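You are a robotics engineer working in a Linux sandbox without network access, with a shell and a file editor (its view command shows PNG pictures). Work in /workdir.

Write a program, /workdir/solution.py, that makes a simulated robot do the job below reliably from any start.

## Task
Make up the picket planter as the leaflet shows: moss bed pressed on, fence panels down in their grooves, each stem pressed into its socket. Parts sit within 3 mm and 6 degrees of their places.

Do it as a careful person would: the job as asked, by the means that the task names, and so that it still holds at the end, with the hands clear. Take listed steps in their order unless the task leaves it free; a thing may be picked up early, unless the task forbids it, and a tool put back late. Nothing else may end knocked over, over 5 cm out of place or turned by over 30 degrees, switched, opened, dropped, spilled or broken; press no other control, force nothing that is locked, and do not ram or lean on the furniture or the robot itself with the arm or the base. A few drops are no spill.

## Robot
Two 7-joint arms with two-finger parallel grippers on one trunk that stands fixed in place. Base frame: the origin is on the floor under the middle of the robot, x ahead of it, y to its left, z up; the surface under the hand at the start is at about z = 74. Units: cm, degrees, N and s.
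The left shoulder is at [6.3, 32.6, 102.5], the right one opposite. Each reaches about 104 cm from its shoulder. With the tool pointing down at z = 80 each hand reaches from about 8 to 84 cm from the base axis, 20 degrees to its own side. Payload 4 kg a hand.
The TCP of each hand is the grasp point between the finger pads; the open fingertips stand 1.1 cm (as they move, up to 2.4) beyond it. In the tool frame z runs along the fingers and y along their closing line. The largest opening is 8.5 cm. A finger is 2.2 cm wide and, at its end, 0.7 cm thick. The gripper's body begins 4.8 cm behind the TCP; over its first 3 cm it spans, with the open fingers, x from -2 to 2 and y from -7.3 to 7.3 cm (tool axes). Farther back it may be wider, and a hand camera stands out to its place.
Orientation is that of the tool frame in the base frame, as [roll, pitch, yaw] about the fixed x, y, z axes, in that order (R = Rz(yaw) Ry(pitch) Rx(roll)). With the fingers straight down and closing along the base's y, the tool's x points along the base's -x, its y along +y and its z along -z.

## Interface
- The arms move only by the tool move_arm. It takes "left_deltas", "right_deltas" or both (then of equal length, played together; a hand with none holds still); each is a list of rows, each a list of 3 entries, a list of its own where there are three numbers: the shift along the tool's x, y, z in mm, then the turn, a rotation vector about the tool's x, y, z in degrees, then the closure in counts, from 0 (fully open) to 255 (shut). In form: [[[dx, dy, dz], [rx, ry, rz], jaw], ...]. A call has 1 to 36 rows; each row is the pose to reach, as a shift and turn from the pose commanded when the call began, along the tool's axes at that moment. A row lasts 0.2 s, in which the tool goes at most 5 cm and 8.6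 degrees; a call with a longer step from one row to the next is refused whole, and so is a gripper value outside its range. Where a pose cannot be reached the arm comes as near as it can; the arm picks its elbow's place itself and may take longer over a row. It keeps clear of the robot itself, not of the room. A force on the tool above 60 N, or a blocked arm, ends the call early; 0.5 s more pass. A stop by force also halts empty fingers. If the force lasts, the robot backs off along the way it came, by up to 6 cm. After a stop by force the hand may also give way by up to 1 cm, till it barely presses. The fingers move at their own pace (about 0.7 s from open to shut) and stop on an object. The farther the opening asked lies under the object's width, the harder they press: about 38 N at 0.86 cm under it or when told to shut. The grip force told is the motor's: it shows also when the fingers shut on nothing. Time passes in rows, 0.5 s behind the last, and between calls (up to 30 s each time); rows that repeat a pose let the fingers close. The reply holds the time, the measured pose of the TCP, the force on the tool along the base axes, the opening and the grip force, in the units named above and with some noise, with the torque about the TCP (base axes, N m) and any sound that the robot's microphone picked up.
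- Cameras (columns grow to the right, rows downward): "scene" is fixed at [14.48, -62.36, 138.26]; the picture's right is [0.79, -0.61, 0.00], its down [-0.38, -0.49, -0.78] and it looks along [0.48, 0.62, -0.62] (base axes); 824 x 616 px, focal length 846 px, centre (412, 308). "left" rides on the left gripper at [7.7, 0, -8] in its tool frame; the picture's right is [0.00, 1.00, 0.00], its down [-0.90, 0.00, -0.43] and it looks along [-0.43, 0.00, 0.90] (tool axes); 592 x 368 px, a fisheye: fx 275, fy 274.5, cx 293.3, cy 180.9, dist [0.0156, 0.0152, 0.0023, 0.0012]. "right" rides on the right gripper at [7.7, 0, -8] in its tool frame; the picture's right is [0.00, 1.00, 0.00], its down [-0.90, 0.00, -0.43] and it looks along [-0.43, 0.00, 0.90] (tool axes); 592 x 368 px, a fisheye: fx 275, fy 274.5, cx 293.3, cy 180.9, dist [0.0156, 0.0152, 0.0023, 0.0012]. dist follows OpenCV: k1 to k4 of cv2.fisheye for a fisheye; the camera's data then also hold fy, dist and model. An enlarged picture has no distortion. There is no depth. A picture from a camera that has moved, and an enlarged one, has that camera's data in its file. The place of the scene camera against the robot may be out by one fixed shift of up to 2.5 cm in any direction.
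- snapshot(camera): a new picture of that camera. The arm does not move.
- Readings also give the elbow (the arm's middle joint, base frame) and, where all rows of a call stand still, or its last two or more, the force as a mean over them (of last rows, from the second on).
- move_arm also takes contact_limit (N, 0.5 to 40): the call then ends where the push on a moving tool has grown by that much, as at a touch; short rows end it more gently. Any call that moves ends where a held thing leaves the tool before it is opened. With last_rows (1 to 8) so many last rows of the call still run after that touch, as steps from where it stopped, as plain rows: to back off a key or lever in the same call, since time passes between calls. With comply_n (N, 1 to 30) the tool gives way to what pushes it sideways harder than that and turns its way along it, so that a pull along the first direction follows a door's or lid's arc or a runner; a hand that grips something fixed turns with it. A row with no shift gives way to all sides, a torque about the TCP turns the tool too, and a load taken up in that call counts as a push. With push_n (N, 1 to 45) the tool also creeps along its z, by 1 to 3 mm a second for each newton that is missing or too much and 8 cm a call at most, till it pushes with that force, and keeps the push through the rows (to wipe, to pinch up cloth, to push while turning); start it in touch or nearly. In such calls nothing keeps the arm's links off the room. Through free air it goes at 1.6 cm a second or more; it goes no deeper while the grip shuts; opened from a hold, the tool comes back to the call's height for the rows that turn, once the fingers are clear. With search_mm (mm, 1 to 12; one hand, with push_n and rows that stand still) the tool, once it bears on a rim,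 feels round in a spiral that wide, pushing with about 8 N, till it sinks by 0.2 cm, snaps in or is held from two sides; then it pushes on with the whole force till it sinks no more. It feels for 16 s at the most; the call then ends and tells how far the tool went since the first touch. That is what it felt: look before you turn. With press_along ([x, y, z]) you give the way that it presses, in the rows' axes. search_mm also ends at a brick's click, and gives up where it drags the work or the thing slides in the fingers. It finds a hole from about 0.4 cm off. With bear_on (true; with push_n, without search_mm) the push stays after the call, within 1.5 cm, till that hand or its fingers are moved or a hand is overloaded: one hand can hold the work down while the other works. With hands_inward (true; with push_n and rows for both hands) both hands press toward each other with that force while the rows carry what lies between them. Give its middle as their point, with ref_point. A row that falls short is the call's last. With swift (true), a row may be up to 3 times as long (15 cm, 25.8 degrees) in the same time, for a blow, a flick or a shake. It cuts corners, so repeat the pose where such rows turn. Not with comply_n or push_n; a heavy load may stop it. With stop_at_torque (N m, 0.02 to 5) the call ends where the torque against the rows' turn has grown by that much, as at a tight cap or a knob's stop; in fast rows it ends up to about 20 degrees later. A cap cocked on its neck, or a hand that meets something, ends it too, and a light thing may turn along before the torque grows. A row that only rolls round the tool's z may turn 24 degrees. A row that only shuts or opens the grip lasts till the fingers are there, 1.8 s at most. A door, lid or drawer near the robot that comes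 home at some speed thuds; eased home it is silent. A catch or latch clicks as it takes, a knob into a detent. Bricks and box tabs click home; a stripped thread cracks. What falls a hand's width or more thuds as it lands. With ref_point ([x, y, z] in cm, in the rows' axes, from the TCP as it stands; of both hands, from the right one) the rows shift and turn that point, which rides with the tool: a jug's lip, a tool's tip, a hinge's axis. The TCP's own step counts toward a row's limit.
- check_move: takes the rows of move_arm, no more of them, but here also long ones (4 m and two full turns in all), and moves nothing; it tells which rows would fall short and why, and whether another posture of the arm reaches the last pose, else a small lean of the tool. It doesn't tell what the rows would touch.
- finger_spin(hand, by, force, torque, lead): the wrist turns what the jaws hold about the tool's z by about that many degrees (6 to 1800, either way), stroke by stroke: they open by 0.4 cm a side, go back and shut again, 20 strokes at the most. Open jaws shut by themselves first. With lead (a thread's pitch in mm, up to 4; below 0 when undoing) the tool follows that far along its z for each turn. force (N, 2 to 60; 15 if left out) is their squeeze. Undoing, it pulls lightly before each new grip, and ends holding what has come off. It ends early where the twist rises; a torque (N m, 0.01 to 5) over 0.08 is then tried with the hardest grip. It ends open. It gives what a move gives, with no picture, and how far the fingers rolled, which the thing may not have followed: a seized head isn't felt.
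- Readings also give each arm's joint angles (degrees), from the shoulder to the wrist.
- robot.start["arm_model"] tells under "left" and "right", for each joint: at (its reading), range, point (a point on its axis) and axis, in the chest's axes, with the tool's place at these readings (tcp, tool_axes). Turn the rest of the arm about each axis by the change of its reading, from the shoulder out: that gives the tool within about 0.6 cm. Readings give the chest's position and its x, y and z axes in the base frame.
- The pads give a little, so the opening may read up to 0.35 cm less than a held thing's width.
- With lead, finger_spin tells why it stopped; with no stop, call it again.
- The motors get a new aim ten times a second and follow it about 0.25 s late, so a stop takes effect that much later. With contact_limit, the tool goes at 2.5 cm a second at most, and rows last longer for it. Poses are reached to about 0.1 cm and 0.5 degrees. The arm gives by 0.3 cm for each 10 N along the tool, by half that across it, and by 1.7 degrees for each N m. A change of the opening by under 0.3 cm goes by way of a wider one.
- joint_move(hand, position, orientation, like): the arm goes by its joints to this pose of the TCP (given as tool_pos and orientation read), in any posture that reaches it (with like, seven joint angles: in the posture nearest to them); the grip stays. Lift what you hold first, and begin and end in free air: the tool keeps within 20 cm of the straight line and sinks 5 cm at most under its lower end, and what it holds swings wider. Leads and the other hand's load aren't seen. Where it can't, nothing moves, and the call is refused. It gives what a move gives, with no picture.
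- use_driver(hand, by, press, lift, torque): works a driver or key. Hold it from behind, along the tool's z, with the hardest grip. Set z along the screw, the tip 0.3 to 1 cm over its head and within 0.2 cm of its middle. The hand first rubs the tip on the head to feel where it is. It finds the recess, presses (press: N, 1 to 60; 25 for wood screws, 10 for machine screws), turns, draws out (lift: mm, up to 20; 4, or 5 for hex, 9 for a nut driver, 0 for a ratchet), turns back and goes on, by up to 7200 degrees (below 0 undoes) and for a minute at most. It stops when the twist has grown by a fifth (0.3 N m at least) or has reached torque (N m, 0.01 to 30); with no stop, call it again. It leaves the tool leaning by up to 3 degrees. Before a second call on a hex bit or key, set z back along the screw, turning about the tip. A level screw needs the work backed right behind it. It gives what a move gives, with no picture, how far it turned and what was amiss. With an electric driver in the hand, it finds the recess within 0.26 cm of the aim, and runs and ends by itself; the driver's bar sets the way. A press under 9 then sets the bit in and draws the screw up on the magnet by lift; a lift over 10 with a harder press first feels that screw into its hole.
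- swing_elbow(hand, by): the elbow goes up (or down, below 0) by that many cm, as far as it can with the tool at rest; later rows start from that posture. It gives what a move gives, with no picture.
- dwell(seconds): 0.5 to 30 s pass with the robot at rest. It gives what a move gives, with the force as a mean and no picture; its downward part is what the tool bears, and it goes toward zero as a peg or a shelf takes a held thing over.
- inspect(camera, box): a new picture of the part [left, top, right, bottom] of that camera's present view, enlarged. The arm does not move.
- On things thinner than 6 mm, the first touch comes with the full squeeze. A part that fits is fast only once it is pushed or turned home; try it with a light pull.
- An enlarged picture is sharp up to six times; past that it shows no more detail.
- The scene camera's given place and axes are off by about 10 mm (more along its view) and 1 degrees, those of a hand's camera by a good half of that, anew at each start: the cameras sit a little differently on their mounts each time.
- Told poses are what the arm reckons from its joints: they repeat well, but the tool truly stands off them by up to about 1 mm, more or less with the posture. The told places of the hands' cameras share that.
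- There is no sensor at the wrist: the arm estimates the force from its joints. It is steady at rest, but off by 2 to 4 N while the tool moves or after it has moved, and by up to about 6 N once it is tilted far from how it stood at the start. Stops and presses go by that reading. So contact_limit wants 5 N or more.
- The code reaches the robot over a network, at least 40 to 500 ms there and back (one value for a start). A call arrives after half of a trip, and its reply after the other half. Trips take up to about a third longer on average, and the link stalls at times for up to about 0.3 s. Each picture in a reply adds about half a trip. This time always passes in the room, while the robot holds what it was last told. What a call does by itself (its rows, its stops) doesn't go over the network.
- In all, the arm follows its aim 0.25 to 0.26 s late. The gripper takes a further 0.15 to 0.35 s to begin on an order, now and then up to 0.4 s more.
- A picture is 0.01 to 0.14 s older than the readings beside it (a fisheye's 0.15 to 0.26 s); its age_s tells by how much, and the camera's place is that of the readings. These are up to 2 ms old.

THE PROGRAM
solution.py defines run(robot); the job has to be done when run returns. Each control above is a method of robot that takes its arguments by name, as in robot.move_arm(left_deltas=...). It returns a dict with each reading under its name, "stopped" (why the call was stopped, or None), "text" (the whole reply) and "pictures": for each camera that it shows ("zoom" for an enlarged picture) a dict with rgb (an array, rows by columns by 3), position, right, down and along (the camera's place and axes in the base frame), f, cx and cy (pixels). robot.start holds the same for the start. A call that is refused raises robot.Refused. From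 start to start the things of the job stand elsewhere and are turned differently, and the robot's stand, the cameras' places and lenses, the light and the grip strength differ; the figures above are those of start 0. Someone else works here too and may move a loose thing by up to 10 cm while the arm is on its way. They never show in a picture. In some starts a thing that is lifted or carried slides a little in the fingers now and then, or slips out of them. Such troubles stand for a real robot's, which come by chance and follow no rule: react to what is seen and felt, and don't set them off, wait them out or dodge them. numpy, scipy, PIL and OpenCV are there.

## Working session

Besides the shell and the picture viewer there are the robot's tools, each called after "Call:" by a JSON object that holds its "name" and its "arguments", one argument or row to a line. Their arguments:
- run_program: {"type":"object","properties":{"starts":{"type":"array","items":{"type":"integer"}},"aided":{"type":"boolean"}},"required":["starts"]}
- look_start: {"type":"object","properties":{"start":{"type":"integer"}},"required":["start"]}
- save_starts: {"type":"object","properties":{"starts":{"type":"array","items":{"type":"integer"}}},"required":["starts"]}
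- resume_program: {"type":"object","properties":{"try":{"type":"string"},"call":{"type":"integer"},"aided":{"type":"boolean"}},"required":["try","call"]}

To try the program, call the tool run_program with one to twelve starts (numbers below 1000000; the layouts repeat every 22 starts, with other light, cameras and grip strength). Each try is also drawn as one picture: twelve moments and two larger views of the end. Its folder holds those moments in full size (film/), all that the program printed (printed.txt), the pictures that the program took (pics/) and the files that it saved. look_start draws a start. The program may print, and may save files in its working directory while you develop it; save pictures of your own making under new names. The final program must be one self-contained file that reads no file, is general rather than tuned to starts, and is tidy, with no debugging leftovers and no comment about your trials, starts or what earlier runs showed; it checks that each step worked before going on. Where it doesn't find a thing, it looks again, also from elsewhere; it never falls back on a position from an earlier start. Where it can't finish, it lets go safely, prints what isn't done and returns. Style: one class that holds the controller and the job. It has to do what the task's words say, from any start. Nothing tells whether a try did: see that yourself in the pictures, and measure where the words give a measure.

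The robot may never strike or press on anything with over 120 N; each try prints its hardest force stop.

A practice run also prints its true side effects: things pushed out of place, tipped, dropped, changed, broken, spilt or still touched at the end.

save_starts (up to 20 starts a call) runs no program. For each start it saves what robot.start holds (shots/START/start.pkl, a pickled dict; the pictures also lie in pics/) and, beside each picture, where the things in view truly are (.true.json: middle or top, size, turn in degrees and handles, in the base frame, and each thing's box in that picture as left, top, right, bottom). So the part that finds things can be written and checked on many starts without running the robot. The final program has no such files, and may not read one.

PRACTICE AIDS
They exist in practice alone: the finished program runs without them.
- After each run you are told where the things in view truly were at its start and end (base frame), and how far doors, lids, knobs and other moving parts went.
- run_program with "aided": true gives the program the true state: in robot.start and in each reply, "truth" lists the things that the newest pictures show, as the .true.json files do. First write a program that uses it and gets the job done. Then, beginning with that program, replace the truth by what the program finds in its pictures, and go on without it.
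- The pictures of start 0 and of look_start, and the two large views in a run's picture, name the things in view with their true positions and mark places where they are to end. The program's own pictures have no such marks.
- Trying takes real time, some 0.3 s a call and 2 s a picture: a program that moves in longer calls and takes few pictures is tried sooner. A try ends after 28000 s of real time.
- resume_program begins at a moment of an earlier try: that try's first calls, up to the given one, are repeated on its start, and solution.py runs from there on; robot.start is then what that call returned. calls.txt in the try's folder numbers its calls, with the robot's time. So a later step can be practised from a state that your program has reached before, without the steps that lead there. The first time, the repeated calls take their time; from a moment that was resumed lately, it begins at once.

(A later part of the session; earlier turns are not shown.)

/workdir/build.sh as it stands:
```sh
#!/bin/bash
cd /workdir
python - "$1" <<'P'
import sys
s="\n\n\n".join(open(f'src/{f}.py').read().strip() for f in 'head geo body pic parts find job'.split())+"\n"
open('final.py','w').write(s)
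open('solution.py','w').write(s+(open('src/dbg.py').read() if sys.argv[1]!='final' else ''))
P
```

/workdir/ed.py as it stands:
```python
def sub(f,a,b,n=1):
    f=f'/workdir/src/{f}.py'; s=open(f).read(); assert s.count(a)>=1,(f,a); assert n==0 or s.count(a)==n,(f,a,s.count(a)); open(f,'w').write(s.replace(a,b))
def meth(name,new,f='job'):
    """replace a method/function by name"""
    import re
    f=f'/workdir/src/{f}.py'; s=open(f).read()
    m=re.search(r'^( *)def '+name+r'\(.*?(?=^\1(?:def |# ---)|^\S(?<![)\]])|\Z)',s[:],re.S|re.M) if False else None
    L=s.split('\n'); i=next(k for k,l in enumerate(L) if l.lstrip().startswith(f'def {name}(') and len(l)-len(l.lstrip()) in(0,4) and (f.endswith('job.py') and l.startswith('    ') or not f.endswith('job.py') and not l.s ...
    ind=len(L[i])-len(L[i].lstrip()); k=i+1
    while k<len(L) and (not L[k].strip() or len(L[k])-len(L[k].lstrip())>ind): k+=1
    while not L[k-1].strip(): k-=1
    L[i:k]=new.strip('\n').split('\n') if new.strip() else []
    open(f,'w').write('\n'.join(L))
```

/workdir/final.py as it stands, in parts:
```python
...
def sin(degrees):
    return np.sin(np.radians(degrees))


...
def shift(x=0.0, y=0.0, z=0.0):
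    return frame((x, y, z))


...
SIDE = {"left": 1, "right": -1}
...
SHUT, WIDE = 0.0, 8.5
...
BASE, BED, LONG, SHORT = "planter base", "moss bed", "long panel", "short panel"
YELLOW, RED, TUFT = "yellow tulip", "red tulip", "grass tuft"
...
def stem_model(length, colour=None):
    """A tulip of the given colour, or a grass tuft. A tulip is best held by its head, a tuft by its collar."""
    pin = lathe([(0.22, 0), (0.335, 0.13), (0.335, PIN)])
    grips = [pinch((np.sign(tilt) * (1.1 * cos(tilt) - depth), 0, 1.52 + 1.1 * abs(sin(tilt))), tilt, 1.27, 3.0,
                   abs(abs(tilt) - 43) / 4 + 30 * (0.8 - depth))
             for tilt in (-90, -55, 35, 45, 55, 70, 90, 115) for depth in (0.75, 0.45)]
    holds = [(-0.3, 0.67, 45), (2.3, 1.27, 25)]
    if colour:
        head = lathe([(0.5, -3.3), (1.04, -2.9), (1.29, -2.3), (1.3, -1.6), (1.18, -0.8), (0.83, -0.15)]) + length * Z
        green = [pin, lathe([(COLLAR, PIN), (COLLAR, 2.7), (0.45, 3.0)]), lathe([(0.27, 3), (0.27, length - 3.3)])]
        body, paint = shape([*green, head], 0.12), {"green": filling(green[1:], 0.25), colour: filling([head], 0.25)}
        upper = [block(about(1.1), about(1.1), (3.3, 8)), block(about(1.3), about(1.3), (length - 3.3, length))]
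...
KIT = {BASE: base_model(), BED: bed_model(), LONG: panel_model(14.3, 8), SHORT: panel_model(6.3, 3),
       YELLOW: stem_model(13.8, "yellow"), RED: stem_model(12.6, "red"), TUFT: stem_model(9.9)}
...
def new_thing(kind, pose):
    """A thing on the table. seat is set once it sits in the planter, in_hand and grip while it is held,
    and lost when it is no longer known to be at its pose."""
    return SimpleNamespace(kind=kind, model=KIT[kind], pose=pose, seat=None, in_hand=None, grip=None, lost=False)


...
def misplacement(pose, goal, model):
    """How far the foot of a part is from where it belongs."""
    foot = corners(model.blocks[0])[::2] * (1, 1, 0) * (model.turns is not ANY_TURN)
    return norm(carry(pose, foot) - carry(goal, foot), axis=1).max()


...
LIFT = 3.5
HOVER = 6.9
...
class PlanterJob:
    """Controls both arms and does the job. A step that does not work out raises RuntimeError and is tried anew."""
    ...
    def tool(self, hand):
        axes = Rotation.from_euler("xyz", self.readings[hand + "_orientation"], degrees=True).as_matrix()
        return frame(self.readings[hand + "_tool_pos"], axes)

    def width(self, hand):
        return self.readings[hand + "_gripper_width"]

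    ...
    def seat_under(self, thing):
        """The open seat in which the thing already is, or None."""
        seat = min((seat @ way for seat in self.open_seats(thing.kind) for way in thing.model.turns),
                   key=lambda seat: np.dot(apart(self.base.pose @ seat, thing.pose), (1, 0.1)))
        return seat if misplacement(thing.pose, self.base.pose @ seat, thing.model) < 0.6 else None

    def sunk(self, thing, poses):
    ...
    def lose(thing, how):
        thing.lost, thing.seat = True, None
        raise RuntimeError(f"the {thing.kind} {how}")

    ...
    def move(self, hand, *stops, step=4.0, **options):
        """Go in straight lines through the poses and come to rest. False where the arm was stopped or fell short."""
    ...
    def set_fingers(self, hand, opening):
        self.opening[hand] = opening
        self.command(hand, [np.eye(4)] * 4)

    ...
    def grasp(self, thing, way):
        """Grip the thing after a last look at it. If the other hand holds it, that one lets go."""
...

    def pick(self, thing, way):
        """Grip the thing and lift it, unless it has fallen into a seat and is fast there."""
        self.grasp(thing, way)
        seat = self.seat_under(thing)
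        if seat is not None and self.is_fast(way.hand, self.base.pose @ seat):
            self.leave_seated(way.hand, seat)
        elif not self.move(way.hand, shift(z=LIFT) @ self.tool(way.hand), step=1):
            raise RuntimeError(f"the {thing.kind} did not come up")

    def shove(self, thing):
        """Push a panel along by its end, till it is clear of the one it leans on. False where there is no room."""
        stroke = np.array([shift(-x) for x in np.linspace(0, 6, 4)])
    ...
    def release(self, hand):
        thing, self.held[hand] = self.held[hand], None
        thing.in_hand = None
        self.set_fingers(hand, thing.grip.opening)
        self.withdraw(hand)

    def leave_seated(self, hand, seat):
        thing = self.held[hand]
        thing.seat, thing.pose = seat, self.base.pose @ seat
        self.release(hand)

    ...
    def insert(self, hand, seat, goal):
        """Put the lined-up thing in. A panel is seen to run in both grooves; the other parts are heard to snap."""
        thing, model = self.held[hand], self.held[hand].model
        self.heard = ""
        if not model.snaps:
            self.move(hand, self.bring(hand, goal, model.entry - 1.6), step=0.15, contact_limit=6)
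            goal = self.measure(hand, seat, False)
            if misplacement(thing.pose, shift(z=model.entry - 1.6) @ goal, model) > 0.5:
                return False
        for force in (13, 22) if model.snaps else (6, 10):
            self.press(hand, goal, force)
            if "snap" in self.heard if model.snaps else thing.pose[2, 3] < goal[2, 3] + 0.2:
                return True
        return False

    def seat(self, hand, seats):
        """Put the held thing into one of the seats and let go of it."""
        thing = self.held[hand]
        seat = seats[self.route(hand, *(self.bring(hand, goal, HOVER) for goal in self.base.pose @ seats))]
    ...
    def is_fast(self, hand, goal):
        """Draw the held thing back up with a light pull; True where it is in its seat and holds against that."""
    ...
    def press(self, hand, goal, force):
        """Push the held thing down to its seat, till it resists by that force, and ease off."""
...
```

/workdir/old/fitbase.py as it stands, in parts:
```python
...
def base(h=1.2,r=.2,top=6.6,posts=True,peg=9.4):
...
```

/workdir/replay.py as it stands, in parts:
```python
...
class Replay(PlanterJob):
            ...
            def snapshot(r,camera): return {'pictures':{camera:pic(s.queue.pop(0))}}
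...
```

```bash
cd /workdir && python - <<'P'
from ed import *
sub('parts',"0, 1.52 + 1.1 * abs(sin(tilt))), tilt, 1.27","0, 1.64 + 1.1 * abs(sin(tilt))), tilt, 1.27")
meth('is_fast','''
    def secure(self, hand, goal):
        """Try the held thing with a light pull. Where it sticks in its seat it is pressed home; else it comes out."""
        thing = self.held[hand]
        above = shift(z=goal[2, 3] + HOVER - thing.pose[2, 3]) @ self.tool(hand)
        if self.move(hand, above, step=0.2, contact_limit=7):
            return False
        if misplacement(thing.pose, goal, thing.model) > 0.5:
            self.move(hand, above, step=0.2, contact_limit=20)
            return False
        if thing.model.snaps:
            self.grip_higher(hand)
            self.press(hand, goal, 22)
        return True

    def grip_higher(self, hand):
        """Move the fingers up a part that sticks in its seat, so that their tips can't be what bears on the planter."""
        thing, pose = self.held[hand], self.held[hand].pose
        self.set_fingers(hand, thing.grip.opening)
        self.move(hand, shift(z=0.3) @ self.tool(hand), contact_limit=8)
        thing.in_hand = inv(self.tool(hand)) @ pose
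        self.set_fingers(hand, SHUT)
''')
sub('job','self.is_fast(','self.secure(',0)
P
./build.sh final && awk 'length>120' solution.py && diff old/final_v2.py final.py; cat >> solution.py <<'P'


def run(robot):
    j=PlanterJob(robot); h='right'
    def show(w):
        t=robot.snapshot(camera='left')['truth']; t=t['things'] if isinstance(t,dict) else t
        print(w,[x['centre'] for x in t if 'tuft' in x['name']],j.readings[h+'_tool_pos'],j.readings[h+'_contact_force'],j.width(h),j.heard)
    th=new_thing(TUFT,shift(62.05,-12.07,78.95)); th.in_hand=inv(j.tool(h))@th.pose
    th.grip=KIT[TUFT].grips[4]; th.width=1.29; j.held[h]=th; j.opening[h]=SHUT
    j.base=new_thing(BASE,shift(62,-5,75.2)); j.things=[j.base,th]
    show('before')
    print(j.secure(h,shift(62.05,-12.07,78.8))); show('after')
    j.release(h); show('released')
P
```

```text
483c483
<     grips = [pinch((np.sign(tilt) * (1.1 * cos(tilt) - depth), 0, 1.52 + 1.1 * abs(sin(tilt))), tilt, 1.27, 3.0,
---
>     grips = [pinch((np.sign(tilt) * (1.1 * cos(tilt) - depth), 0, 1.64 + 1.1 * abs(sin(tilt))), tilt, 1.27, 3.0,
1324c1324
<         if seat is not None and self.is_fast(way.hand, self.base.pose @ seat):
---
>         if seat is not None and self.secure(way.hand, self.base.pose @ seat):
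1509c1509
<             if self.insert(hand, seat, goal) or self.is_fast(hand, goal):
---
>             if self.insert(hand, seat, goal) or self.secure(hand, goal):
1514,1515c1514,1515
<     def is_fast(self, hand, goal):
<         """Draw the held thing back up with a light pull; True where it is in its seat and holds against that."""
---
>     def secure(self, hand, goal):
>         """Try the held thing with a light pull. Where it sticks in its seat it is pressed home; else it comes out."""
1520,1523c1520,1534
<         if misplacement(thing.pose, goal, thing.model) < 0.5:
<             return True
<         self.move(hand, above, step=0.2, contact_limit=20)
<         return False
---
>         if misplacement(thing.pose, goal, thing.model) > 0.5:
>             self.move(hand, above, step=0.2, contact_limit=20)
>             return False
>         if thing.model.snaps:
>             self.grip_higher(hand)
>             self.press(hand, goal, 22)
>         return True
> 
>     def grip_higher(self, hand):
>         """Move the fingers up a part that sticks in its seat, so that their tips can't be what bears on the planter."""
>         thing, pose = self.held[hand], self.held[hand].pose
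>         self.set_fingers(hand, thing.grip.opening)
>         self.move(hand, shift(z=0.3) @ self.tool(hand), contact_limit=8)
>         thing.in_hand = inv(self.tool(hand)) @ pose
>         self.set_fingers(hand, SHUT)
```

Call:
{"name": "resume_program", "arguments": {
  "try": "027_start124",
  "call": 308,
  "aided": true
}}

```text
start 124: the program crashed; ended at 738 s after 0 calls; force stops 0; side effects: moss bed is still touched; stem is still touched; picture: runs/029_start124/film.png
truly, at the start (base frame, cm): long fence panel middle [63.0, 35.5, 78.1], turned 0.0 degrees; long fence panel middle [63.0, 31.3, 78.1], turned 0.0 degrees; long fence panel middle [63.0, 27.1, 78.1], turned 0.0 degrees; long fence panel middle [63.0, 22.9, 78.1], turned 0.0 degrees; short fence panel middle [63.0, 18.7, 78.1], turned 0.0 degrees; short fence panel middle [63.0, 14.5, 78.1], turned 0.0 degrees; moss bed middle [73.5, -5.0, 76.9], turned -90.0 degrees; red tulip middle [68.0, -29.5, 81.7], turned -90.0 degrees; grass tuft middle [87.1, -18.8, 75.1], turned 119.0 degrees; yellow tulip middle [68.0, -36.0, 82.3], turned -90.0 degrees; yellow tulip middle [57.5, -42.5, 82.3], turned -90.0 degrees; grass tuft middle [53.1, -6.1, 76.3], turned -157.0 degrees; red tulip middle [57.5, -36.0, 81.7], turned -90.0 degrees; planter base middle [62.0, -5.0, 79.0], turned -90.0 degrees; planter kit board middle [66.0, -5.0, 75.4], turned -90.0 degrees
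truly, at the end (base frame, cm): long fence panel middle [58.5, -12.6, 79.7], turned -90.0 degrees; long fence panel middle [58.5, 2.5, 79.7], turned -90.0 degrees; long fence panel middle [65.7, -12.6, 79.7], turned -90.0 degrees; long fence panel middle [65.6, 2.6, 79.7], turned -90.0 degrees; short fence panel middle [62.1, -20.2, 79.7], turned 0.0 degrees; short fence panel middle [62.0, 10.2, 79.7], turned 1.0 degrees; moss bed middle [62.0, -5.0, 78.5], turned -90.0 degrees; red tulip middle [68.0, -29.5, 81.7], turned -90.0 degrees; grass tuft middle [87.1, -18.8, 75.1], turned 119.0 degrees; yellow tulip middle [62.1, -7.3, 85.7], turned -71.0 degrees; yellow tulip middle [62.0, -2.7, 85.7], turned -89.0 degrees; grass tuft middle [62.1, -12.0, 84.0], turned -179.0 degrees; red tulip middle [57.5, -36.0, 81.7], turned -90.0 degrees; planter base middle [62.0, -5.0, 79.0], turned -90.0 degrees; planter kit board middle [66.0, -5.0, 75.4], turned -90.0 degrees; planter leaflet middle [100.6, -4.5, 87.3], turned -87.0 degrees
Traceback (most recent call last):
  File "solution.py", line 1676, in run
    j=PlanterJob(robot); h='right'
  File "solution.py", line 745, in __init__
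    self.fisheye = {hand: as_view(robot.start["pictures"][hand]) for hand in SIDE}
                                  ~~~~~~~~~~~~~~~~~~~~~~~^^^^^^
KeyError: 'left'
```

```bash
cd /workdir && sed -i "s/^    j=PlanterJob(robot); h='right'/    robot.start['pictures']={h:robot.snapshot(camera=h)['pictures'][h] for h in SIDE}\n    j=PlanterJob(robot); h='right'/" solution.py && tail -14 solution.py
```

```text
def run(robot):
    robot.start['pictures']={h:robot.snapshot(camera=h)['pictures'][h] for h in SIDE}
    j=PlanterJob(robot); h='right'
    def show(w):
        t=robot.snapshot(camera='left')['truth']; t=t['things'] if isinstance(t,dict) else t
        print(w,[x['centre'] for x in t if 'tuft' in x['name']],j.readings[h+'_tool_pos'],j.readings[h+'_contact_force'],j.width(h),j.heard)
    th=new_thing(TUFT,shift(62.05,-12.07,78.95)); th.in_hand=inv(j.tool(h))@th.pose
    th.grip=KIT[TUFT].grips[4]; th.width=1.29; j.held[h]=th; j.opening[h]=SHUT
    j.base=new_thing(BASE,shift(62,-5,75.2)); j.things=[j.base,th]
    show('before')
    print(j.secure(h,shift(62.05,-12.07,78.8))); show('after')
    j.release(h); show('released')
```

Call:
{"name": "resume_program", "arguments": {
  "try": "027_start124",
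  "call": 308,
  "aided": true
}}

```text
start 124: the program ran to its end; ended at 755 s after 9 calls; force stops 0; side effects: none; picture: runs/030_start124/film.png
truly, at the start (base frame, cm): long fence panel middle [63.0, 35.5, 78.1], turned 0.0 degrees; long fence panel middle [63.0, 31.3, 78.1], turned 0.0 degrees; long fence panel middle [63.0, 27.1, 78.1], turned 0.0 degrees; long fence panel middle [63.0, 22.9, 78.1], turned 0.0 degrees; short fence panel middle [63.0, 18.7, 78.1], turned 0.0 degrees; short fence panel middle [63.0, 14.5, 78.1], turned 0.0 degrees; moss bed middle [73.5, -5.0, 76.9], turned -90.0 degrees; red tulip middle [68.0, -29.5, 81.7], turned -90.0 degrees; grass tuft middle [87.1, -18.8, 75.1], turned 119.0 degrees; yellow tulip middle [68.0, -36.0, 82.3], turned -90.0 degrees; yellow tulip middle [57.5, -42.5, 82.3], turned -90.0 degrees; grass tuft middle [53.1, -6.1, 76.3], turned -157.0 degrees; red tulip middle [57.5, -36.0, 81.7], turned -90.0 degrees; planter base middle [62.0, -5.0, 79.0], turned -90.0 degrees; planter kit board middle [66.0, -5.0, 75.4], turned -90.0 degrees
truly, at the end (base frame, cm): long fence panel middle [58.5, -12.6, 79.7], turned -90.0 degrees; long fence panel middle [58.5, 2.5, 79.7], turned -90.0 degrees; long fence panel middle [65.7, -12.6, 79.7], turned -90.0 degrees; long fence panel middle [65.6, 2.6, 79.7], turned -90.0 degrees; short fence panel middle [62.1, -20.2, 79.7], turned 0.0 degrees; short fence panel middle [62.0, 10.2, 79.7], turned 1.0 degrees; moss bed middle [62.1, -6.1, 79.9], turned -93.0 degrees; red tulip middle [68.0, -29.5, 81.7], turned -90.0 degrees; grass tuft middle [87.1, -18.8, 75.1], turned 119.0 degrees; yellow tulip middle [62.3, -8.5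, 87.1], turned -74.0 degrees; yellow tulip middle [62.5, -3.8, 87.1], turned -91.0 degrees; grass tuft middle [62.0, -13.2, 85.7], turned 180.0 degrees; red tulip middle [57.5, -36.0, 81.7], turned -90.0 degrees; planter base middle [62.0, -5.0, 79.0], turned -90.0 degrees; planter kit board middle [66.0, -5.0, 75.4], turned -90.0 degrees; planter leaflet middle [100.6, -4.5, 87.3], turned -87.0 degrees
before [[87.1, -18.8, 75.1], [62.1, -12.0, 84.0]] [62.1, -13.61, 82.83] [-2.8, -2.2, 11.8] 1.29 
False
after [[87.1, -18.8, 75.1], [62.1, -11.9, 90.7]] [62.06, -13.53, 89.49] [-2.6, -1.7, -3.0] 1.29 heard: pop
released [[87.1, -18.8, 75.1], [62.0, -13.2, 85.7]] [62.11, -17.64, 95.3] [-0.1, -1.6, -1.5] 2.97 heard: pop
```

```bash
cd /workdir && cp final.py solution.py && cat >> solution.py <<'P'


def run(robot):
    robot.start['pictures']={h:robot.snapshot(camera=h)['pictures'][h] for h in SIDE}
    j=PlanterJob(robot); h='right'; j.opening[h]=SHUT
    for k in range(22):
        j.move(h,shift(z=0.1)@j.tool(h))
        print(k,j.readings[h+'_tool_pos'],j.readings[h+'_contact_force'],j.readings[h+'_torque'],j.width(h),j.heard,j.readings['stopped'])
P
```

```text
(no output)
```

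Call:
{"name": "resume_program", "arguments": {
  "try": "027_start124",
  "call": 308,
  "aided": true
}}

```text
start 124: the program ran to its end; ended at 769 s after 24 calls; force stops 0; side effects: stem is still touched; picture: runs/031_start124/film.png
truly, at the start (base frame, cm): long fence panel middle [63.0, 35.5, 78.1], turned 0.0 degrees; long fence panel middle [63.0, 31.3, 78.1], turned 0.0 degrees; long fence panel middle [63.0, 27.1, 78.1], turned 0.0 degrees; long fence panel middle [63.0, 22.9, 78.1], turned 0.0 degrees; short fence panel middle [63.0, 18.7, 78.1], turned 0.0 degrees; short fence panel middle [63.0, 14.5, 78.1], turned 0.0 degrees; moss bed middle [73.5, -5.0, 76.9], turned -90.0 degrees; red tulip middle [68.0, -29.5, 81.7], turned -90.0 degrees; grass tuft middle [87.1, -18.8, 75.1], turned 119.0 degrees; yellow tulip middle [68.0, -36.0, 82.3], turned -90.0 degrees; yellow tulip middle [57.5, -42.5, 82.3], turned -90.0 degrees; grass tuft middle [53.1, -6.1, 76.3], turned -157.0 degrees; red tulip middle [57.5, -36.0, 81.7], turned -90.0 degrees; planter base middle [62.0, -5.0, 79.0], turned -90.0 degrees; planter kit board middle [66.0, -5.0, 75.4], turned -90.0 degrees
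truly, at the end (base frame, cm): long fence panel middle [58.5, -12.6, 79.7], turned -90.0 degrees; long fence panel middle [58.5, 2.5, 79.7], turned -90.0 degrees; long fence panel middle [65.7, -12.6, 79.7], turned -90.0 degrees; long fence panel middle [65.6, 2.6, 79.7], turned -90.0 degrees; short fence panel middle [62.1, -20.2, 79.7], turned 0.0 degrees; short fence panel middle [62.0, 10.2, 79.7], turned 1.0 degrees; moss bed middle [62.0, -4.9, 79.4], turned -90.0 degrees; grass tuft middle [87.1, -18.8, 75.1], turned 119.0 degrees; yellow tulip middle [62.1, -6.8, 86.7], turned -71.0 degrees; yellow tulip middle [62.1, -2.1, 86.4], turned -89.0 degrees; grass tuft middle [62.1, -11.8, 85.4], turned -179.0 degrees; red tulip middle [57.5, -36.0, 81.7], turned -90.0 degrees; planter base middle [62.0, -5.0, 79.0], turned -90.0 degrees; planter kit board middle [66.0, -5.0, 75.4], turned -90.0 degrees; planter leaflet middle [100.6, -4.5, 87.3], turned -87.0 degrees
0 [62.1, -13.6, 82.83] [-2.5, -1.2, 10.2] [0.26, -0.17, -0.06] 1.29  None
1 [62.1, -13.6, 82.83] [-1.9, -1.0, 8.6] [0.24, -0.18, -0.05] 1.29  None
2 [62.11, -13.6, 82.84] [-1.5, -1.0, 7.1] [0.27, -0.21, -0.06] 1.29  None
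3 [62.11, -13.6, 82.84] [-1.0, -0.9, 5.4] [0.26, -0.22, -0.07] 1.29  None
4 [62.11, -13.6, 82.84] [-0.4, -0.5, 3.8] [0.24, -0.24, -0.06] 1.29  None
5 [62.1, -13.59, 82.84] [-0.1, -0.5, 2.0] [0.25, -0.27, -0.07] 1.29  None
6 [62.1, -13.59, 82.85] [1.6, -1.3, 1.1] [0.18, -0.29, -0.12] 1.29  None
7 [62.1, -13.59, 82.85] [2.0, -0.2, -1.0] [0.23, -0.32, -0.16] 1.29  None
8 [62.11, -13.59, 82.86] [0.4, -0.6, -3.9] [0.18, -0.19, -0.13] 1.29  None
9 [62.11, -13.6, 82.87] [0.7, -1.1, -7.1] [0.14, -0.09, -0.02] 1.29  None
10 [62.11, -13.58, 82.88] [0.1, -2.0, -7.9] [0.09, -0.08, 0.0] 1.29  None
11 [62.1, -13.53, 83.23] [1.3, -3.2, -0.3] [0.36, 0.05, 0.01] 1.29 heard: pop None
12 [62.08, -13.54, 83.28] [1.1, -2.6, -1.6] [0.33, 0.1, 0.1] 1.29 heard: pop None
13 [62.08, -13.51, 83.37] [0.7, -2.2, -1.6] [0.34, 0.09, 0.08] 1.29 heard: pop None
14 [62.06, -13.5, 83.47] [0.0, -1.6, -1.6] [0.27, -0.03, -0.01] 1.29 heard: pop None
15 [62.08, -13.51, 83.59] [-0.3, -2.2, -1.8] [0.31, -0.06, -0.04] 1.29 heard: pop None
16 [62.07, -13.51, 83.67] [-0.1, -1.3, -1.9] [0.22, -0.06, -0.1] 1.29 heard: pop None
17 [62.1, -13.5, 83.77] [0.2, -0.9, -1.7] [0.19, -0.02, -0.05] 1.29 heard: pop None
18 [62.11, -13.47, 83.85] [0.5, -1.1, -1.7] [0.2, -0.01, -0.02] 1.29 heard: pop None
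19 [62.1, -13.5, 83.98] [-0.2, 0.2, -1.9] [0.31, -0.06, -0.07] 1.29 heard: pop None
20 [62.1, -13.49, 84.03] [-0.5, -1.3, -2.2] [0.32, -0.08, -0.13] 1.29 heard: pop None
21 [62.12, -13.45, 84.2] [-0.9, -0.2, -2.7] [0.47, -0.11, -0.05] 1.29 heard: pop None
```

```bash
cd /workdir && cp old/final_v2.py solution.py; for d in runs/01[0-9]*/ runs/02*/; do [ -f $d/log.txt ] && awk -v d=$d '/^== /{k=$2" "$3} /pressed/{ if (k!~/panel/ && $0!~/snap/) c[k]++ } END{for(x in c) print d,x,c[x]}' $d/log.txt; done; grep -l "pop" runs/*/log.txt; for r in 016_start68 022_start83 020_start77; do echo "#### $r"; grep -v "scan\|  aim" runs/$r/log.txt | awk '/^== /{k=$2" "$3} {L[NR]=$0} /pressed/{ if (k!~/panel/ && $0!~/snap/ && !s) s=NR } END{for(i=s-5;i<s+16;i++) print substr(L[i],1,200)}'; done
```

```text
runs/015_start56/ grass tuft 1
runs/015_start62/ red tulip 2
runs/016_start65/ moss bed 1
runs/016_start68/ red tulip 4
runs/020_start75/ red tulip 18
runs/020_start77/ yellow tulip 12
runs/021_start76/ moss bed 4
runs/022_start83/ yellow tulip 1
runs/012_start0/log.txt
runs/014_start2/log.txt
runs/015_start48/log.txt
runs/015_start54/log.txt
runs/015_start56/log.txt
runs/015_start62/log.txt
runs/021_start76/log.txt
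#### 016_start68
       off [-0.59 -0.29  3.74] [-2.43  3.61 -0.91] true d=[ 0.62  0.54 -0.96] yaw -90.0 tilt 10
  meas [82, 83] [0.9  0.34 0.93 1.   0.89 0.82] grip [-0.03 -0.03 -0.    1.03 -0.05 -0.06] base [-0.03  0.02 -0.02] w [-0.06  0.13 -0.04] 0.3s
       off [-0.13  0.1   3.09] [0.77 0.69 0.61] true d=[ 0.81  0.48 -0.91] yaw -88.0 tilt 15
   #390 move_arm stopped in row 6 (right hand): the force on the tool changed by as much as was asked; the commanded pose now lies on the row's line, as far along as the tool got ["stopped in row 6 (r
   #390 move r False {'step': 0.25, 'contact_limit': 13} left [ 0.02 -0.1  -1.28] 0.2 F [1.2, -0.6, 1.9] w 2.6 
  pressed right [-0.   11.75  3.6 ] z [ 0.38  0.31 -0.87] 
   #394 move r True {'step': 0.07, 'contact_limit': 22} left [ 0.02  0.06 -0.17] 0.3 F [-3.4, -4.7, 20.0] w 2.48 
  pressed right [-0.   11.75  3.6 ] z [ 0.38  0.3  -0.88] 
  meas [84, 85] [0.61 0.47 0.76 0.85 0.87 0.98] grip [-0.03 -0.05 -0.49  1.61 -7.37  1.22] base [ 0.09  0.06 -0.01] w [-0.03  0.15 -0.04] 1.6s
       off [-1.87 -1.21  2.19] [-4.82  7.71 -0.43] true d=[1.9  1.31 0.29] yaw -95.0 tilt 25
  meas [86, 87] [0.68 0.31 0.82 0.44 0.9  0.81] grip [ 0.66 -0.02 -1.08 -0.56  1.11 -0.29] base [-0.02 -0.06  0.03] w [-0.05  0.1  -0.02] 0.3s
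       off [0.06 0.21 4.22] [ 0.64 -1.32 -0.29] true d=[ 1.87  1.25 -0.75] yaw -93.0 tilt 33
  meas [88, 89] [0.63 0.37 0.69 0.39 0.9  0.91] grip [-0.01 -0.    0.01 -0.03 -0.59 -0.57] base [0.01 0.01 0.02] w [-0.03  0.1  -0.02] 0.4s
       off [-0.09 -0.17  3.02] [-0.8   0.14  0.65] true d=[ 1.95  1.27 -0.77] yaw -93.0 tilt 32
   #406 move_arm stopped in row 4 (right hand): the force on the tool changed by as much as was asked; the commanded pose now lies on the row's line, as far along as the tool got ["stopped in row 4 (r
   #406 move r False {'step': 0.5, 'contact_limit': 8} left [-0.04  0.03 -0.72] 0.4 F [0.1, 0.3, 1.3] w 2.48 
   #411 move_arm stopped in row 7 (right hand): the force on the tool changed by as much as was asked; the commanded pose now lies on the row's line, as far along as the tool got ["stopped in row 7 (r
   #411 move r False {'step': 0.25, 'contact_limit': 13} left [ 0.3  -0.17 -0.96] 0.5 F [2.1, -1.4, 1.0] w 2.48 
  pressed right [ 0.   11.75  3.6 ] z [ 0.47  0.38 -0.8 ] 
   #415 move r True {'step': 0.07, 'contact_limit': 22} left [-0.03  0.01 -0.26] 0.4 F [2.3, -2.2, 5.7] w 2.48 
  pressed right [ 0.   11.75  3.6 ] z [ 0.46  0.37 -0.81] 
#### 022_start83
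   shut 2.53 [1.5, 0.7, 1.1]
  got 2.53
  meas [60, 61] [0.79 0.64 0.7  0.82 0.87 0.76] grip [-0.04  0.21 -0.09  1.36  0.01 -2.27] base [ 0.21 -0.11  0.02] w [0.16 0.06 0.12] 1.5s
       off [-0.05  0.09  6.79] [-0.19  0.52  2.39] true d=[-0.15 -0.04 -0.07] yaw -91.0 tilt 0
   #263 move r True {'step': 0.07, 'contact_limit': 13} left [-0.02 -0.01 -0.52] 0.3 F [-1.3, 0.2, 8.6] w 2.53 
  pressed right [0.   2.35 3.6 ] z [ 0.01  0.27 -0.96] 
   #266 move_arm None ['heard: snap']
   #266 move r True {'step': 0.07, 'contact_limit': 22} left [ 0.02 -0.09 -0.62] 0.4 F [-1.6, 0.6, 11.3] w 2.53 
  pressed right [0.   2.35 3.6 ] z [ 0.02  0.26 -0.96] heard: snap
== grass tuft call 269 t=676.4 cpu 52
  fit [62, 63] r [0.83 0.82] moved [1.36 8.75] grass tuft [ 85.04 -14.14  75.7 ] yaw -52.1 tilt 90.1 true d=[-0.14 -0.16 -0.2 ] yaw -143.0 tilt 91 1.7s
  pick right merit 96.1 at [2.33 0.   6.98] w 2.6 cost 34.7 z [ 0.43 -0.09 -0.9 ] x [-0.5   0.81 -0.32] call 276
  fit [64] r [0.87] moved [0.06 0.04] grass tuft [ 85.03 -14.08  75.7 ] yaw -52.0 tilt 90.1 true d=[-0.13 -0.22 -0.2 ] yaw -143.0 tilt 91 0.5s
   shut 1.89 [-0.1, 3.5, 3.4]
  got 1.89
   #281 move_arm stopped in row 3 (right hand): the held thing left the tool; the commanded pose is now the measured one ['stopped in row 3 (right hand): the held thing left the tool; the commanded po
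!!  RuntimeError('the grass tuft slipped out of the fingers') call 281 view 64
  search [65, 74] 1 [0.65] grass tuft [ 86.25 -14.14  74.86] yaw -50.6 tilt 90.2 true d=[-0.35  0.04  0.24] yaw -137.0 tilt 83
  fit [75, 76] r [0.82 0.78] moved [ 0.36 11.6 ] grass tuft [ 85.97 -14.15  75.32] yaw -51.6 tilt 81.3 true d=[-0.07  0.05 -0.22] yaw -137.0 tilt 83 3.1s
parts [65, 66, 67, 68, 69, 70, 71, 72, 73, 74] 0.0s
  fit [77, 78] r [0.56 0.71] moved [0.16 0.04] planter base [62.22  0.11 78.98] yaw 0.1 tilt 0.0 true d=[-0.22 -0.11  0.02] yaw -90.0 tilt 0 0.4s
#### 020_start77
   shut 2.64 [0.4, 0.2, 0.7]
  got 2.64
  meas [74, 75] [0.83 0.73 0.59 0.29 0.59 0.39] grip [-0.02  0.05  0.06  0.59  0.22  0.26] base [0.13 0.01 0.06] w [-0.   -0.01 -0.06] 1.3s
       off [-0.    0.15  6.72] [ 0.6  -0.42 -0.22] true d=[-0.08  0.05  0.04] yaw -89.0 tilt 1
   #310 move r True {'step': 0.07, 'contact_limit': 13} left [-0.07 -0.04 -0.12] 0.1 F [0.2, 0.3, 3.3] w 2.64 
  pressed right [ 0.   -2.35  3.6 ] z [-0.   -0.01 -1.  ] 
   #313 move r True {'step': 0.07, 'contact_limit': 22} left [-0.06  0.02 -0.15] 0.6 F [0.2, -0.7, 6.8] w 2.64 
  pressed right [ 0.   -2.35  3.6 ] z [-0.01 -0.01 -1.  ] 
   #315 move_arm stopped in row 5 (right hand): the force on the tool changed by as much as was asked; the commanded pose now lies on the row's line, as far along as the tool got ["stopped in row 5 (r
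   #315 move r False {'step': 0.2, 'contact_limit': 7} left [0.04 0.01 7.5 ] 0.1 F [-0.3, -0.1, 1.2] w 2.64 
  meas [76, 77] [0.8  0.59 0.68 0.31 0.57 0.41] grip [ 0.02 -0.02 -0.06 -0.18  0.9  -0.28] base [ 0.14 -0.03  0.04] w [ 0.09  0.   -0.04] 1.2s
       off [0.26 0.   6.86] [-0.28 -0.92 -0.29] true d=[-0.11  0.02  0.05] yaw -89.0 tilt 1
   #324 move r True {'step': 0.07, 'contact_limit': 13} left [-0.01 -0.01 -0.09] 0.3 F [0.6, 0.9, 4.3] w 2.64 
  pressed right [ 0.   -2.35  3.6 ] z [-0.02 -0.01 -1.  ] 
   #327 move r True {'step': 0.07, 'contact_limit': 22} left [ 0.01 -0.03 -0.41] 0.4 F [-0.2, 1.7, 5.7] w 2.64 
  pressed right [ 0.   -2.35  3.6 ] z [-0.02 -0.01 -1.  ] 
!!  RuntimeError('the yellow tulip did not go home') call 330 view 77
== yellow tulip call 336 t=870.9 cpu 56
  meas [78, 79] [0.8  0.58 0.84 0.35 0.54 0.45] grip [ 0.02  0.01 -0.07  0.39  0.44  0.1 ] base [ 0.06 -0.02  0.03] w [ 0.16 -0.01 -0.06] 1.3s
       off [0.13 0.16 6.94] [ 0.61 -0.75 -0.68] true d=[-0.07 -0.01 -0.05] yaw -89.0 tilt 1
   #348 move r True {'step': 0.07, 'contact_limit': 13} left [ 0.07 -0.04 -0.11] 0.1 F [0.5, 1.0, 4.9] w 2.64 
```

```bash
cd /workdir && for r in 012_start0 014_start2 015_start48 015_start54 015_start56 015_start62 021_start76; do echo "#### $r"; grep -v "scan\|  aim" runs/$r/log.txt | sed 's/the force on the tool changed by as much as was asked; the commanded pose now lies on the row.s line, as far along as the tool got/CONTACT/g' | awk '/^== /{k=$0} {L[NR]=$0} /pop/{ if (!s) {s=NR; K=k} } END{print K; for(i=s-7;i<s+5;i++) print substr(L[i],1,190)}'; done
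```

```text
#### 012_start0
== moss bed call 45 t=88.7 cpu 16
   #73 move_arm None ["right joints allow a turn about the tool's z of: [270.0, -160.0]"]
   #73 move r True {'step': 0.25, 'contact_limit': 13} left [-0.03 -0.    0.02] 0.5 F [2.5, 0.3, 1.4] w 5.0 
   #74 move_arm None ["right joints allow a turn about the tool's z of: [270.0, -160.0]", 'heard: snap']
   #74 move r True {'step': 0.07, 'contact_limit': 13} left [-0.06  0.01 -0.4 ] 1.0 F [0.1, -1.4, 8.0] w 5.0 
   #75 move_arm None ["right joints allow a turn about the tool's z of: [270.0, -160.0]"]
  meas [30, 31] [0.93 0.92 0.56 0.56] grip [ 0.04 -0.   -0.06 -0.94  0.17  0.05] base [0.07 0.04 0.04] w [0.08 0.03 0.1 ] 0.2s
       off [ 0.08  0.02 -0.16] [ 0.25 -1.7   0.13] true d=[ 0.04 -0.12 -0.1 ] yaw -90.0 tilt 1
   #78 move_arm None ["right joints allow a turn about the tool's z of: [270.0, -160.0]", 'heard: pop']
!!  RuntimeError('the moss bed did not go home') call 78 view 31
== moss bed call 78 t=142.8 cpu 19
   #79 move_arm None ["right joints allow a turn about the tool's z of: [270.0, -160.0]"]
   #80 move_arm None ["left joints allow a turn about the tool's z of: [330.0, 0.0]"]
#### 014_start2
== moss bed call 66 t=135.1 cpu 14
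   #83 move r True {'step': 0.5, 'contact_limit': 8} left [-0.05  0.05 -0.02] 0.4 F [1.2, 3.1, 0.0] w 5.01 
   #84 move r True {'step': 0.25, 'contact_limit': 13} left [-0.13 -0.09 -0.09] 0.4 F [3.5, 4.0, -2.0] w 5.01 
   #85 move_arm None ['heard: snap']
   #85 move r True {'step': 0.07, 'contact_limit': 13} left [-0.1  -0.11 -0.78] 1.3 F [0.1, 4.1, 10.8] w 5.01 
  pressed right [-0.   0.   1.6] z [-0.02  0.01 -1.  ] heard: snap
  meas [22, 23] [0.74 0.79 0.72 0.64] grip [-0.13  0.01 -0.04 -1.93  0.17  0.01] base [ 0.01 -0.    0.01] w [ 0.08  0.08 -0.01] 0.2s
       off [ 0.25 -0.01  0.22] [ 0.13 -3.2   0.26] true d=[-0.1   0.1  -0.17] yaw 90.0 tilt 0
   #89 move_arm None ['heard: pop']
   #89 move r True {'step': 0.5} left [0.03 0.21 0.61] 1.9 F [0.9, 1.3, -2.1] w 5.01 
!!  RuntimeError('the moss bed did not go home') call 89 view 23
== moss bed call 95 t=198.1 cpu 16
  meas [24, 25] [0.91 0.95 0.5  0.64] grip [ 0.14  0.03  0.08  3.05 -0.33  0.08] base [-0.07 -0.15  0.07] w [-0.    0.11 -0.08] 1.2s
#### 015_start48
== moss bed call 66 t=115.2 cpu 58
       off [0.06 0.06 0.27] [-1.21 -0.24  0.2 ] true d=[ 0.02 -0.03 -0.38] yaw 90.0 tilt 0
   #92 move r True {'step': 0.25, 'contact_limit': 20} left [-0.05 -0.1  -0.06] 0.5 F [1.7, -0.8, 0.4] w 4.99 
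   #93 move_arm stopped in row 17 (right hand): CONTACT ["stopped in row 17 (right hand): CONTACT"]
   #93 move r False {'step': 0.07, 'contact_limit': 20} left [-0.05 -0.08 -1.32] 0.3 F [2.7, 1.2, 1.4] w 4.99 
  pressed right [-0.   0.   1.6] z [-0.    0.04 -1.  ] heard: snap
  meas [26, 27] [0.69 0.54 0.72 0.6 ] grip [ 0.04 -0.05  0.02 -0.01 -1.42 -0.07] base [-0.04  0.01  0.02] w [0.07 0.04 0.07] 0.2s
       off [0.03 0.05 0.21] [-1.13  0.05  0.31] true d=[ 0.08 -0.02 -0.34] yaw 90.0 tilt 0
   #96 move_arm None ['heard: pop']
   #96 move r True {'step': 0.5} left [0.11 0.16 0.02] 0.6 F [0.2, -0.9, -1.2] w 4.99 
!!  RuntimeError('the moss bed did not go home') call 96 view 27
== moss bed call 102 t=267.9 cpu 106
  meas [28, 29] [0.94 0.74 0.6  0.59] grip [ 0.01 -0.04  0.13 -0.02  1.01  0.3 ] base [-0.18 -0.15 -0.  ] w [-0.05  0.07 -0.08] 1.2s
#### 015_start54
== red tulip call 393 t=1058.0 cpu 159
   #407 move r True {'step': 0.5, 'contact_limit': 8} left [-0.01 -0.04 -0.01] 0.2 F [-1.7, 1.8, -1.0] w 2.59 
   #408 move r True {'step': 0.25, 'contact_limit': 13} left [ 0.01  0.01 -0.03] 0.2 F [0.2, 2.0, 0.1] w 2.59 
   #409 move_arm stopped in row 20 (right hand): CONTACT ['heard: snap', "stopped in row 20 (right hand): CONTACT"]
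   #409 move r False {'step': 0.07, 'contact_limit': 13} left [-0.02 -0.03 -0.68] 0.2 F [0.0, 1.4, -0.1] w 2.59 
  pressed right [ -0.   -11.75   3.6 ] z [-0.   -0.01 -1.  ] heard: snap
  meas [102, 103] [0.69  nan 0.81 0.82 0.76 0.95] grip [ 0.17 -0.01 -0.37  0.08  0.3   0.01] base [-0.    0.01  0.02] w [ 0.14 -0.11  0.07] 0.2s
!!  RuntimeError('the red tulip could not be made out in the hand') call 411 view 103
   #415 move_arm None ['heard: pop']
== red tulip call 417 t=1114.2 cpu 163
  meas [104, 105] [0.75 0.33 0.86 0.15 0.65 0.14] grip [  0.2   -0.05   0.11  -1.23 -12.62  -0.48] base [-0.04 -0.01 -0.05] w [ 0.12 -0.04  0.07] 1.4s
       off [-2.35 -0.07  3.23] [-1.16 12.67  0.57] true d=[ 0.81  0.08 -0.13] yaw -89.0 tilt 0
  meas [106, 107] [0.78 0.16 0.93 0.38 0.82 0.39] grip [ 0.11 -0.03 -0.33  0.03  3.83 -0.08] base [ 0.02  0.02 -0.02] w [ 0.15 -0.04  0.05] 0.3s
#### 015_start56
== grass tuft call 391 t=1011.3 cpu 152
       off [0.62 0.09 0.27] [0.65 0.08 0.29] true d=[-0.11 -0.05  0.09] yaw 88.0 tilt 6
   #415 move l True {'step': 0.25, 'contact_limit': 20} left [-0.26 -0.13 -0.06] 0.2 F [8.0, -3.4, -0.6] w 1.27 
   #416 move_arm None ['heard: snap']
   #416 move l True {'step': 0.07, 'contact_limit': 20} left [-0.21 -0.09 -0.86] 0.7 F [8.3, 0.4, 10.3] w 1.27 
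  pressed left [0.   7.05 3.6 ] z [ 0.45 -0.02 -0.89] heard: snap
  meas [106, 107] [0.9   nan 0.77  nan 0.66 1.  ] grip [ 0.01  0.    0.03 -0.27  0.31  0.06] base [-0.14  0.01 -0.06] w [-0.09 -0.02 -0.06] 0.3s
!!  RuntimeError('the grass tuft could not be made out in the hand') call 419 view 107
   #420 move_arm None ['heard: pop']
== grass tuft call 426 t=1099.6 cpu 157
   #427 move l False {} left [-0.23  0.3  -2.3 ] 1.6 F [-3.7, 6.4, 30.1] w 1.27 ([7.8, 46.1, -24.6, 79.0, -10.8, 47.1, -106.3], (array([[  -1.78,   52.3 ,  -45.19,   80.4 ,   14.44,   46.16,
!!  RuntimeError('the left hand did not get through') call 427 view 107
== grass tuft call 432 t=1113.2 cpu 157
#### 015_start62
== red tulip call 353 t=1112.1 cpu 146
   #367 move r True {'step': 0.5, 'contact_limit': 8} left [ 0.04 -0.   -0.02] 0.2 F [-0.6, 0.5, 1.6] w 2.65 
   #368 move r True {'step': 0.25, 'contact_limit': 13} left [ 0.01 -0.04 -0.03] 0.2 F [-0.1, -0.5, 3.1] w 2.65 
   #369 move_arm None ['heard: snap']
   #369 move r True {'step': 0.07, 'contact_limit': 13} left [-0.12 -0.02 -0.56] 0.3 F [-1.1, -0.1, 12.6] w 2.65 
  pressed right [  0.   -11.75   3.6 ] z [ 0.01 -0.   -1.  ] heard: snap
  meas [89, 90] [0.77 0.19 0.89 0.86 0.81 1.  ] grip [ 0.12 -0.   -0.12 -0.21 -1.15  0.01] base [ 0.01 -0.02  0.  ] w [-0.11 -0.   -0.02] 0.4s
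!!  RuntimeError('the red tulip could not be made out in the hand') call 372 view 90
   #376 move_arm None ['heard: pop']
== red tulip call 378 t=1181.5 cpu 149
  meas [91, 92] [0.75 0.4  0.91 0.17 0.69  nan] grip [-0.05  0.06  0.05  0.82  1.29  0.18] base [ 0.01 -0.06  0.  ] w [-0.07  0.01 -0.01] 1.5s
       off [0.32 0.03 2.85] [ 0.5  -1.35 -0.22] true d=[-0.06  0.04  0.07] yaw -89.0 tilt 1
   #384 move r True {'step': 0.5, 'contact_limit': 8} left [-0.03  0.01  0.01] 0.3 F [0.4, -0.4, 1.8] w 2.65 
#### 021_start76
== moss bed call 189 t=404.3 cpu 29
  fit [49, 50] l [0.8  0.82] moved [0.61 0.68] planter base [46.33  4.88 78.98] yaw 0.6 tilt 0.0 true d=[0.07 0.12 0.02] yaw -89.0 tilt 0 0.3s
== moss bed call 189 t=404.3 cpu 29
  fit [51, 52] l [0.51 0.67] moved [0.84 4.24] moss bed [46.43  4.91 78.44] yaw 0.6 tilt 26.2 true d=[-0.03  0.09  0.06] yaw 91.0 tilt 0 0.2s
  pick right merit 41.5 at [-0.   -6.88  3.36] w 5 cost 16.3 z [-0.27  0.42 -0.87] x [0.11 0.91 0.4 ] call 196
  fit [53] r [0.52] moved [0.73 0.5 ] moss bed [45.78  5.24 78.44] yaw 1.1 tilt 26.2 true d=[ 0.62 -0.24  0.06] yaw 91.0 tilt 0 0.3s
   shut 5.62 [3.3, -0.1, 1.1]
  got 5.62
   #201 move_arm None ['heard: pop']
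  meas [54, 55] [0.55 0.66 0.23 0.46] grip [-0.6  -0.04  0.35 -0.02  0.65  1.43] base [-0.07  0.04 -0.02] w [ 0.02 -0.    0.02] 1.2s
       off [ 0.17 -0.38  6.42] [ 0.8   0.64 -1.35] true d=[0.15 0.09 0.2 ] yaw 89.0 tilt 6
  meas [56, 57] [0.57 0.71 0.72 0.47] grip [ 0.    0.01  0.15 -0.03  0.09 -0.06] base [ 0.05  0.01 -0.02] w [0.09 0.01 0.02] 0.3s
       off [ 0.01 -0.04  6.8 ] [-0.18 -0.27 -0.08] true d=[0.09 0.11 0.34] yaw 90.0 tilt 7
```

```bash
cd /workdir && python - <<'P'
from ed import *
meth('secure','')
meth('grip_higher','''
    def press_anew(self, hand, goal):
        """Grip a part that is all but home higher up, so that the fingertips can't be what bears, and press again.

        It is never pulled back: a stem that sticks in its socket would lift the bed.
        """
        thing, tool = self.held[hand], self.tool(hand)
        pose = thing.pose
        self.set_fingers(hand, thing.grip.opening)
        for rise in (1.5, 0.2 + max(0.1, pose[2, 3] - goal[2, 3])):
            self.move(hand, shift(z=rise) @ tool)
        thing.in_hand = inv(self.tool(hand)) @ pose
        self.set_fingers(hand, SHUT)
        self.press(hand, goal, 22)
        if "snap" not in self.heard:
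            self.release(hand)
            self.lose(thing, "was not heard to snap in")
''')
meth('pick','''
    def pick(self, thing, way):
        """Grip the thing and lift it, unless it stands in a seat and only needs pressing home."""
        self.grasp(thing, way)
        seat = self.seat_under(thing)
        if seat is not None and thing.model.snaps:
            self.press(way.hand, self.base.pose @ seat, 22)
            self.leave_seated(way.hand, seat)
        elif not self.move(way.hand, shift(z=LIFT) @ self.tool(way.hand), step=1):
            raise RuntimeError(f"the {thing.kind} did not come up")
''')
sub('job','''        return seat if misplacement(thing.pose, self.base.pose @ seat, thing.model) < 0.6 else None
''','''        upright = thing.pose[2, 2] > 0.97
        return seat if upright and misplacement(thing.pose, self.base.pose @ seat, thing.model) < 0.6 else None
''')
sub('job','''            if "snap" in self.heard if model.snaps else thing.pose[2, 3] < goal[2, 3] + 0.2:
                return True
        return False
''','''            if "snap" in self.heard if model.snaps else thing.pose[2, 3] < goal[2, 3] + 0.2:
                return True
        all_but_home = model.snaps and misplacement(thing.pose, shift(z=0.2) @ goal, model) < 0.6
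        if all_but_home:
            self.press_anew(hand, goal)
        return all_but_home
''')
sub('job','''            if self.insert(hand, seat, goal) or self.secure(hand, goal):
                self.leave_seated(hand, seat)
                return
''','''            if self.insert(hand, seat, goal):
                self.leave_seated(hand, seat)
                return
            self.move(hand, shift(z=goal[2, 3] + HOVER - thing.pose[2, 3]) @ self.tool(hand), step=0.2, contact_limit=20)
''')
P
./build.sh final && awk 'length>120' solution.py; diff old/final_v2.py final.py
```

```text
            self.move(hand, shift(z=goal[2, 3] + HOVER - thing.pose[2, 3]) @ self.tool(hand), step=0.2, contact_limit=20)
483c483
<     grips = [pinch((np.sign(tilt) * (1.1 * cos(tilt) - depth), 0, 1.52 + 1.1 * abs(sin(tilt))), tilt, 1.27, 3.0,
---
>     grips = [pinch((np.sign(tilt) * (1.1 * cos(tilt) - depth), 0, 1.64 + 1.1 * abs(sin(tilt))), tilt, 1.27, 3.0,
810c810,811
<         return seat if misplacement(thing.pose, self.base.pose @ seat, thing.model) < 0.6 else None
---
>         upright = thing.pose[2, 2] > 0.97
>         return seat if upright and misplacement(thing.pose, self.base.pose @ seat, thing.model) < 0.6 else None
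1321c1322
<         """Grip the thing and lift it, unless it has fallen into a seat and is fast there."""
---
>         """Grip the thing and lift it, unless it stands in a seat and only needs pressing home."""
1324c1325,1326
<         if seat is not None and self.is_fast(way.hand, self.base.pose @ seat):
---
>         if seat is not None and thing.model.snaps:
>             self.press(way.hand, self.base.pose @ seat, 22)
1500c1502,1505
<         return False
---
>         all_but_home = model.snaps and misplacement(thing.pose, shift(z=0.2) @ goal, model) < 0.6
>         if all_but_home:
>             self.press_anew(hand, goal)
>         return all_but_home
1509c1514
<             if self.insert(hand, seat, goal) or self.is_fast(hand, goal):
---
>             if self.insert(hand, seat, goal):
1511a1517
>             self.move(hand, shift(z=goal[2, 3] + HOVER - thing.pose[2, 3]) @ self.tool(hand), step=0.2, contact_limit=20)
1514,1523c1520,1536
<     def is_fast(self, hand, goal):
<         """Draw the held thing back up with a light pull; True where it is in its seat and holds against that."""
<         thing = self.held[hand]
<         above = shift(z=goal[2, 3] + HOVER - thing.pose[2, 3]) @ self.tool(hand)
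<         if self.move(hand, above, step=0.2, contact_limit=7):
<             return False
<         if misplacement(thing.pose, goal, thing.model) < 0.5:
<             return True
<         self.move(hand, above, step=0.2, contact_limit=20)
<         return False
---
> 
>     def press_anew(self, hand, goal):
>         """Grip a part that is all but home higher up, so that the fingertips can't be what bears, and press again.
> 
>         It is never pulled back: a stem that sticks in its socket would lift the bed.
>         """
>         thing, tool = self.held[hand], self.tool(hand)
>         pose = thing.pose
>         self.set_fingers(hand, thing.grip.opening)
>         for rise in (1.5, 0.2 + max(0.1, pose[2, 3] - goal[2, 3])):
>             self.move(hand, shift(z=rise) @ tool)
>         thing.in_hand = inv(self.tool(hand)) @ pose
>         self.set_fingers(hand, SHUT)
>         self.press(hand, goal, 22)
>         if "snap" not in self.heard:
>             self.release(hand)
>             self.lose(thing, "was not heard to snap in")
```

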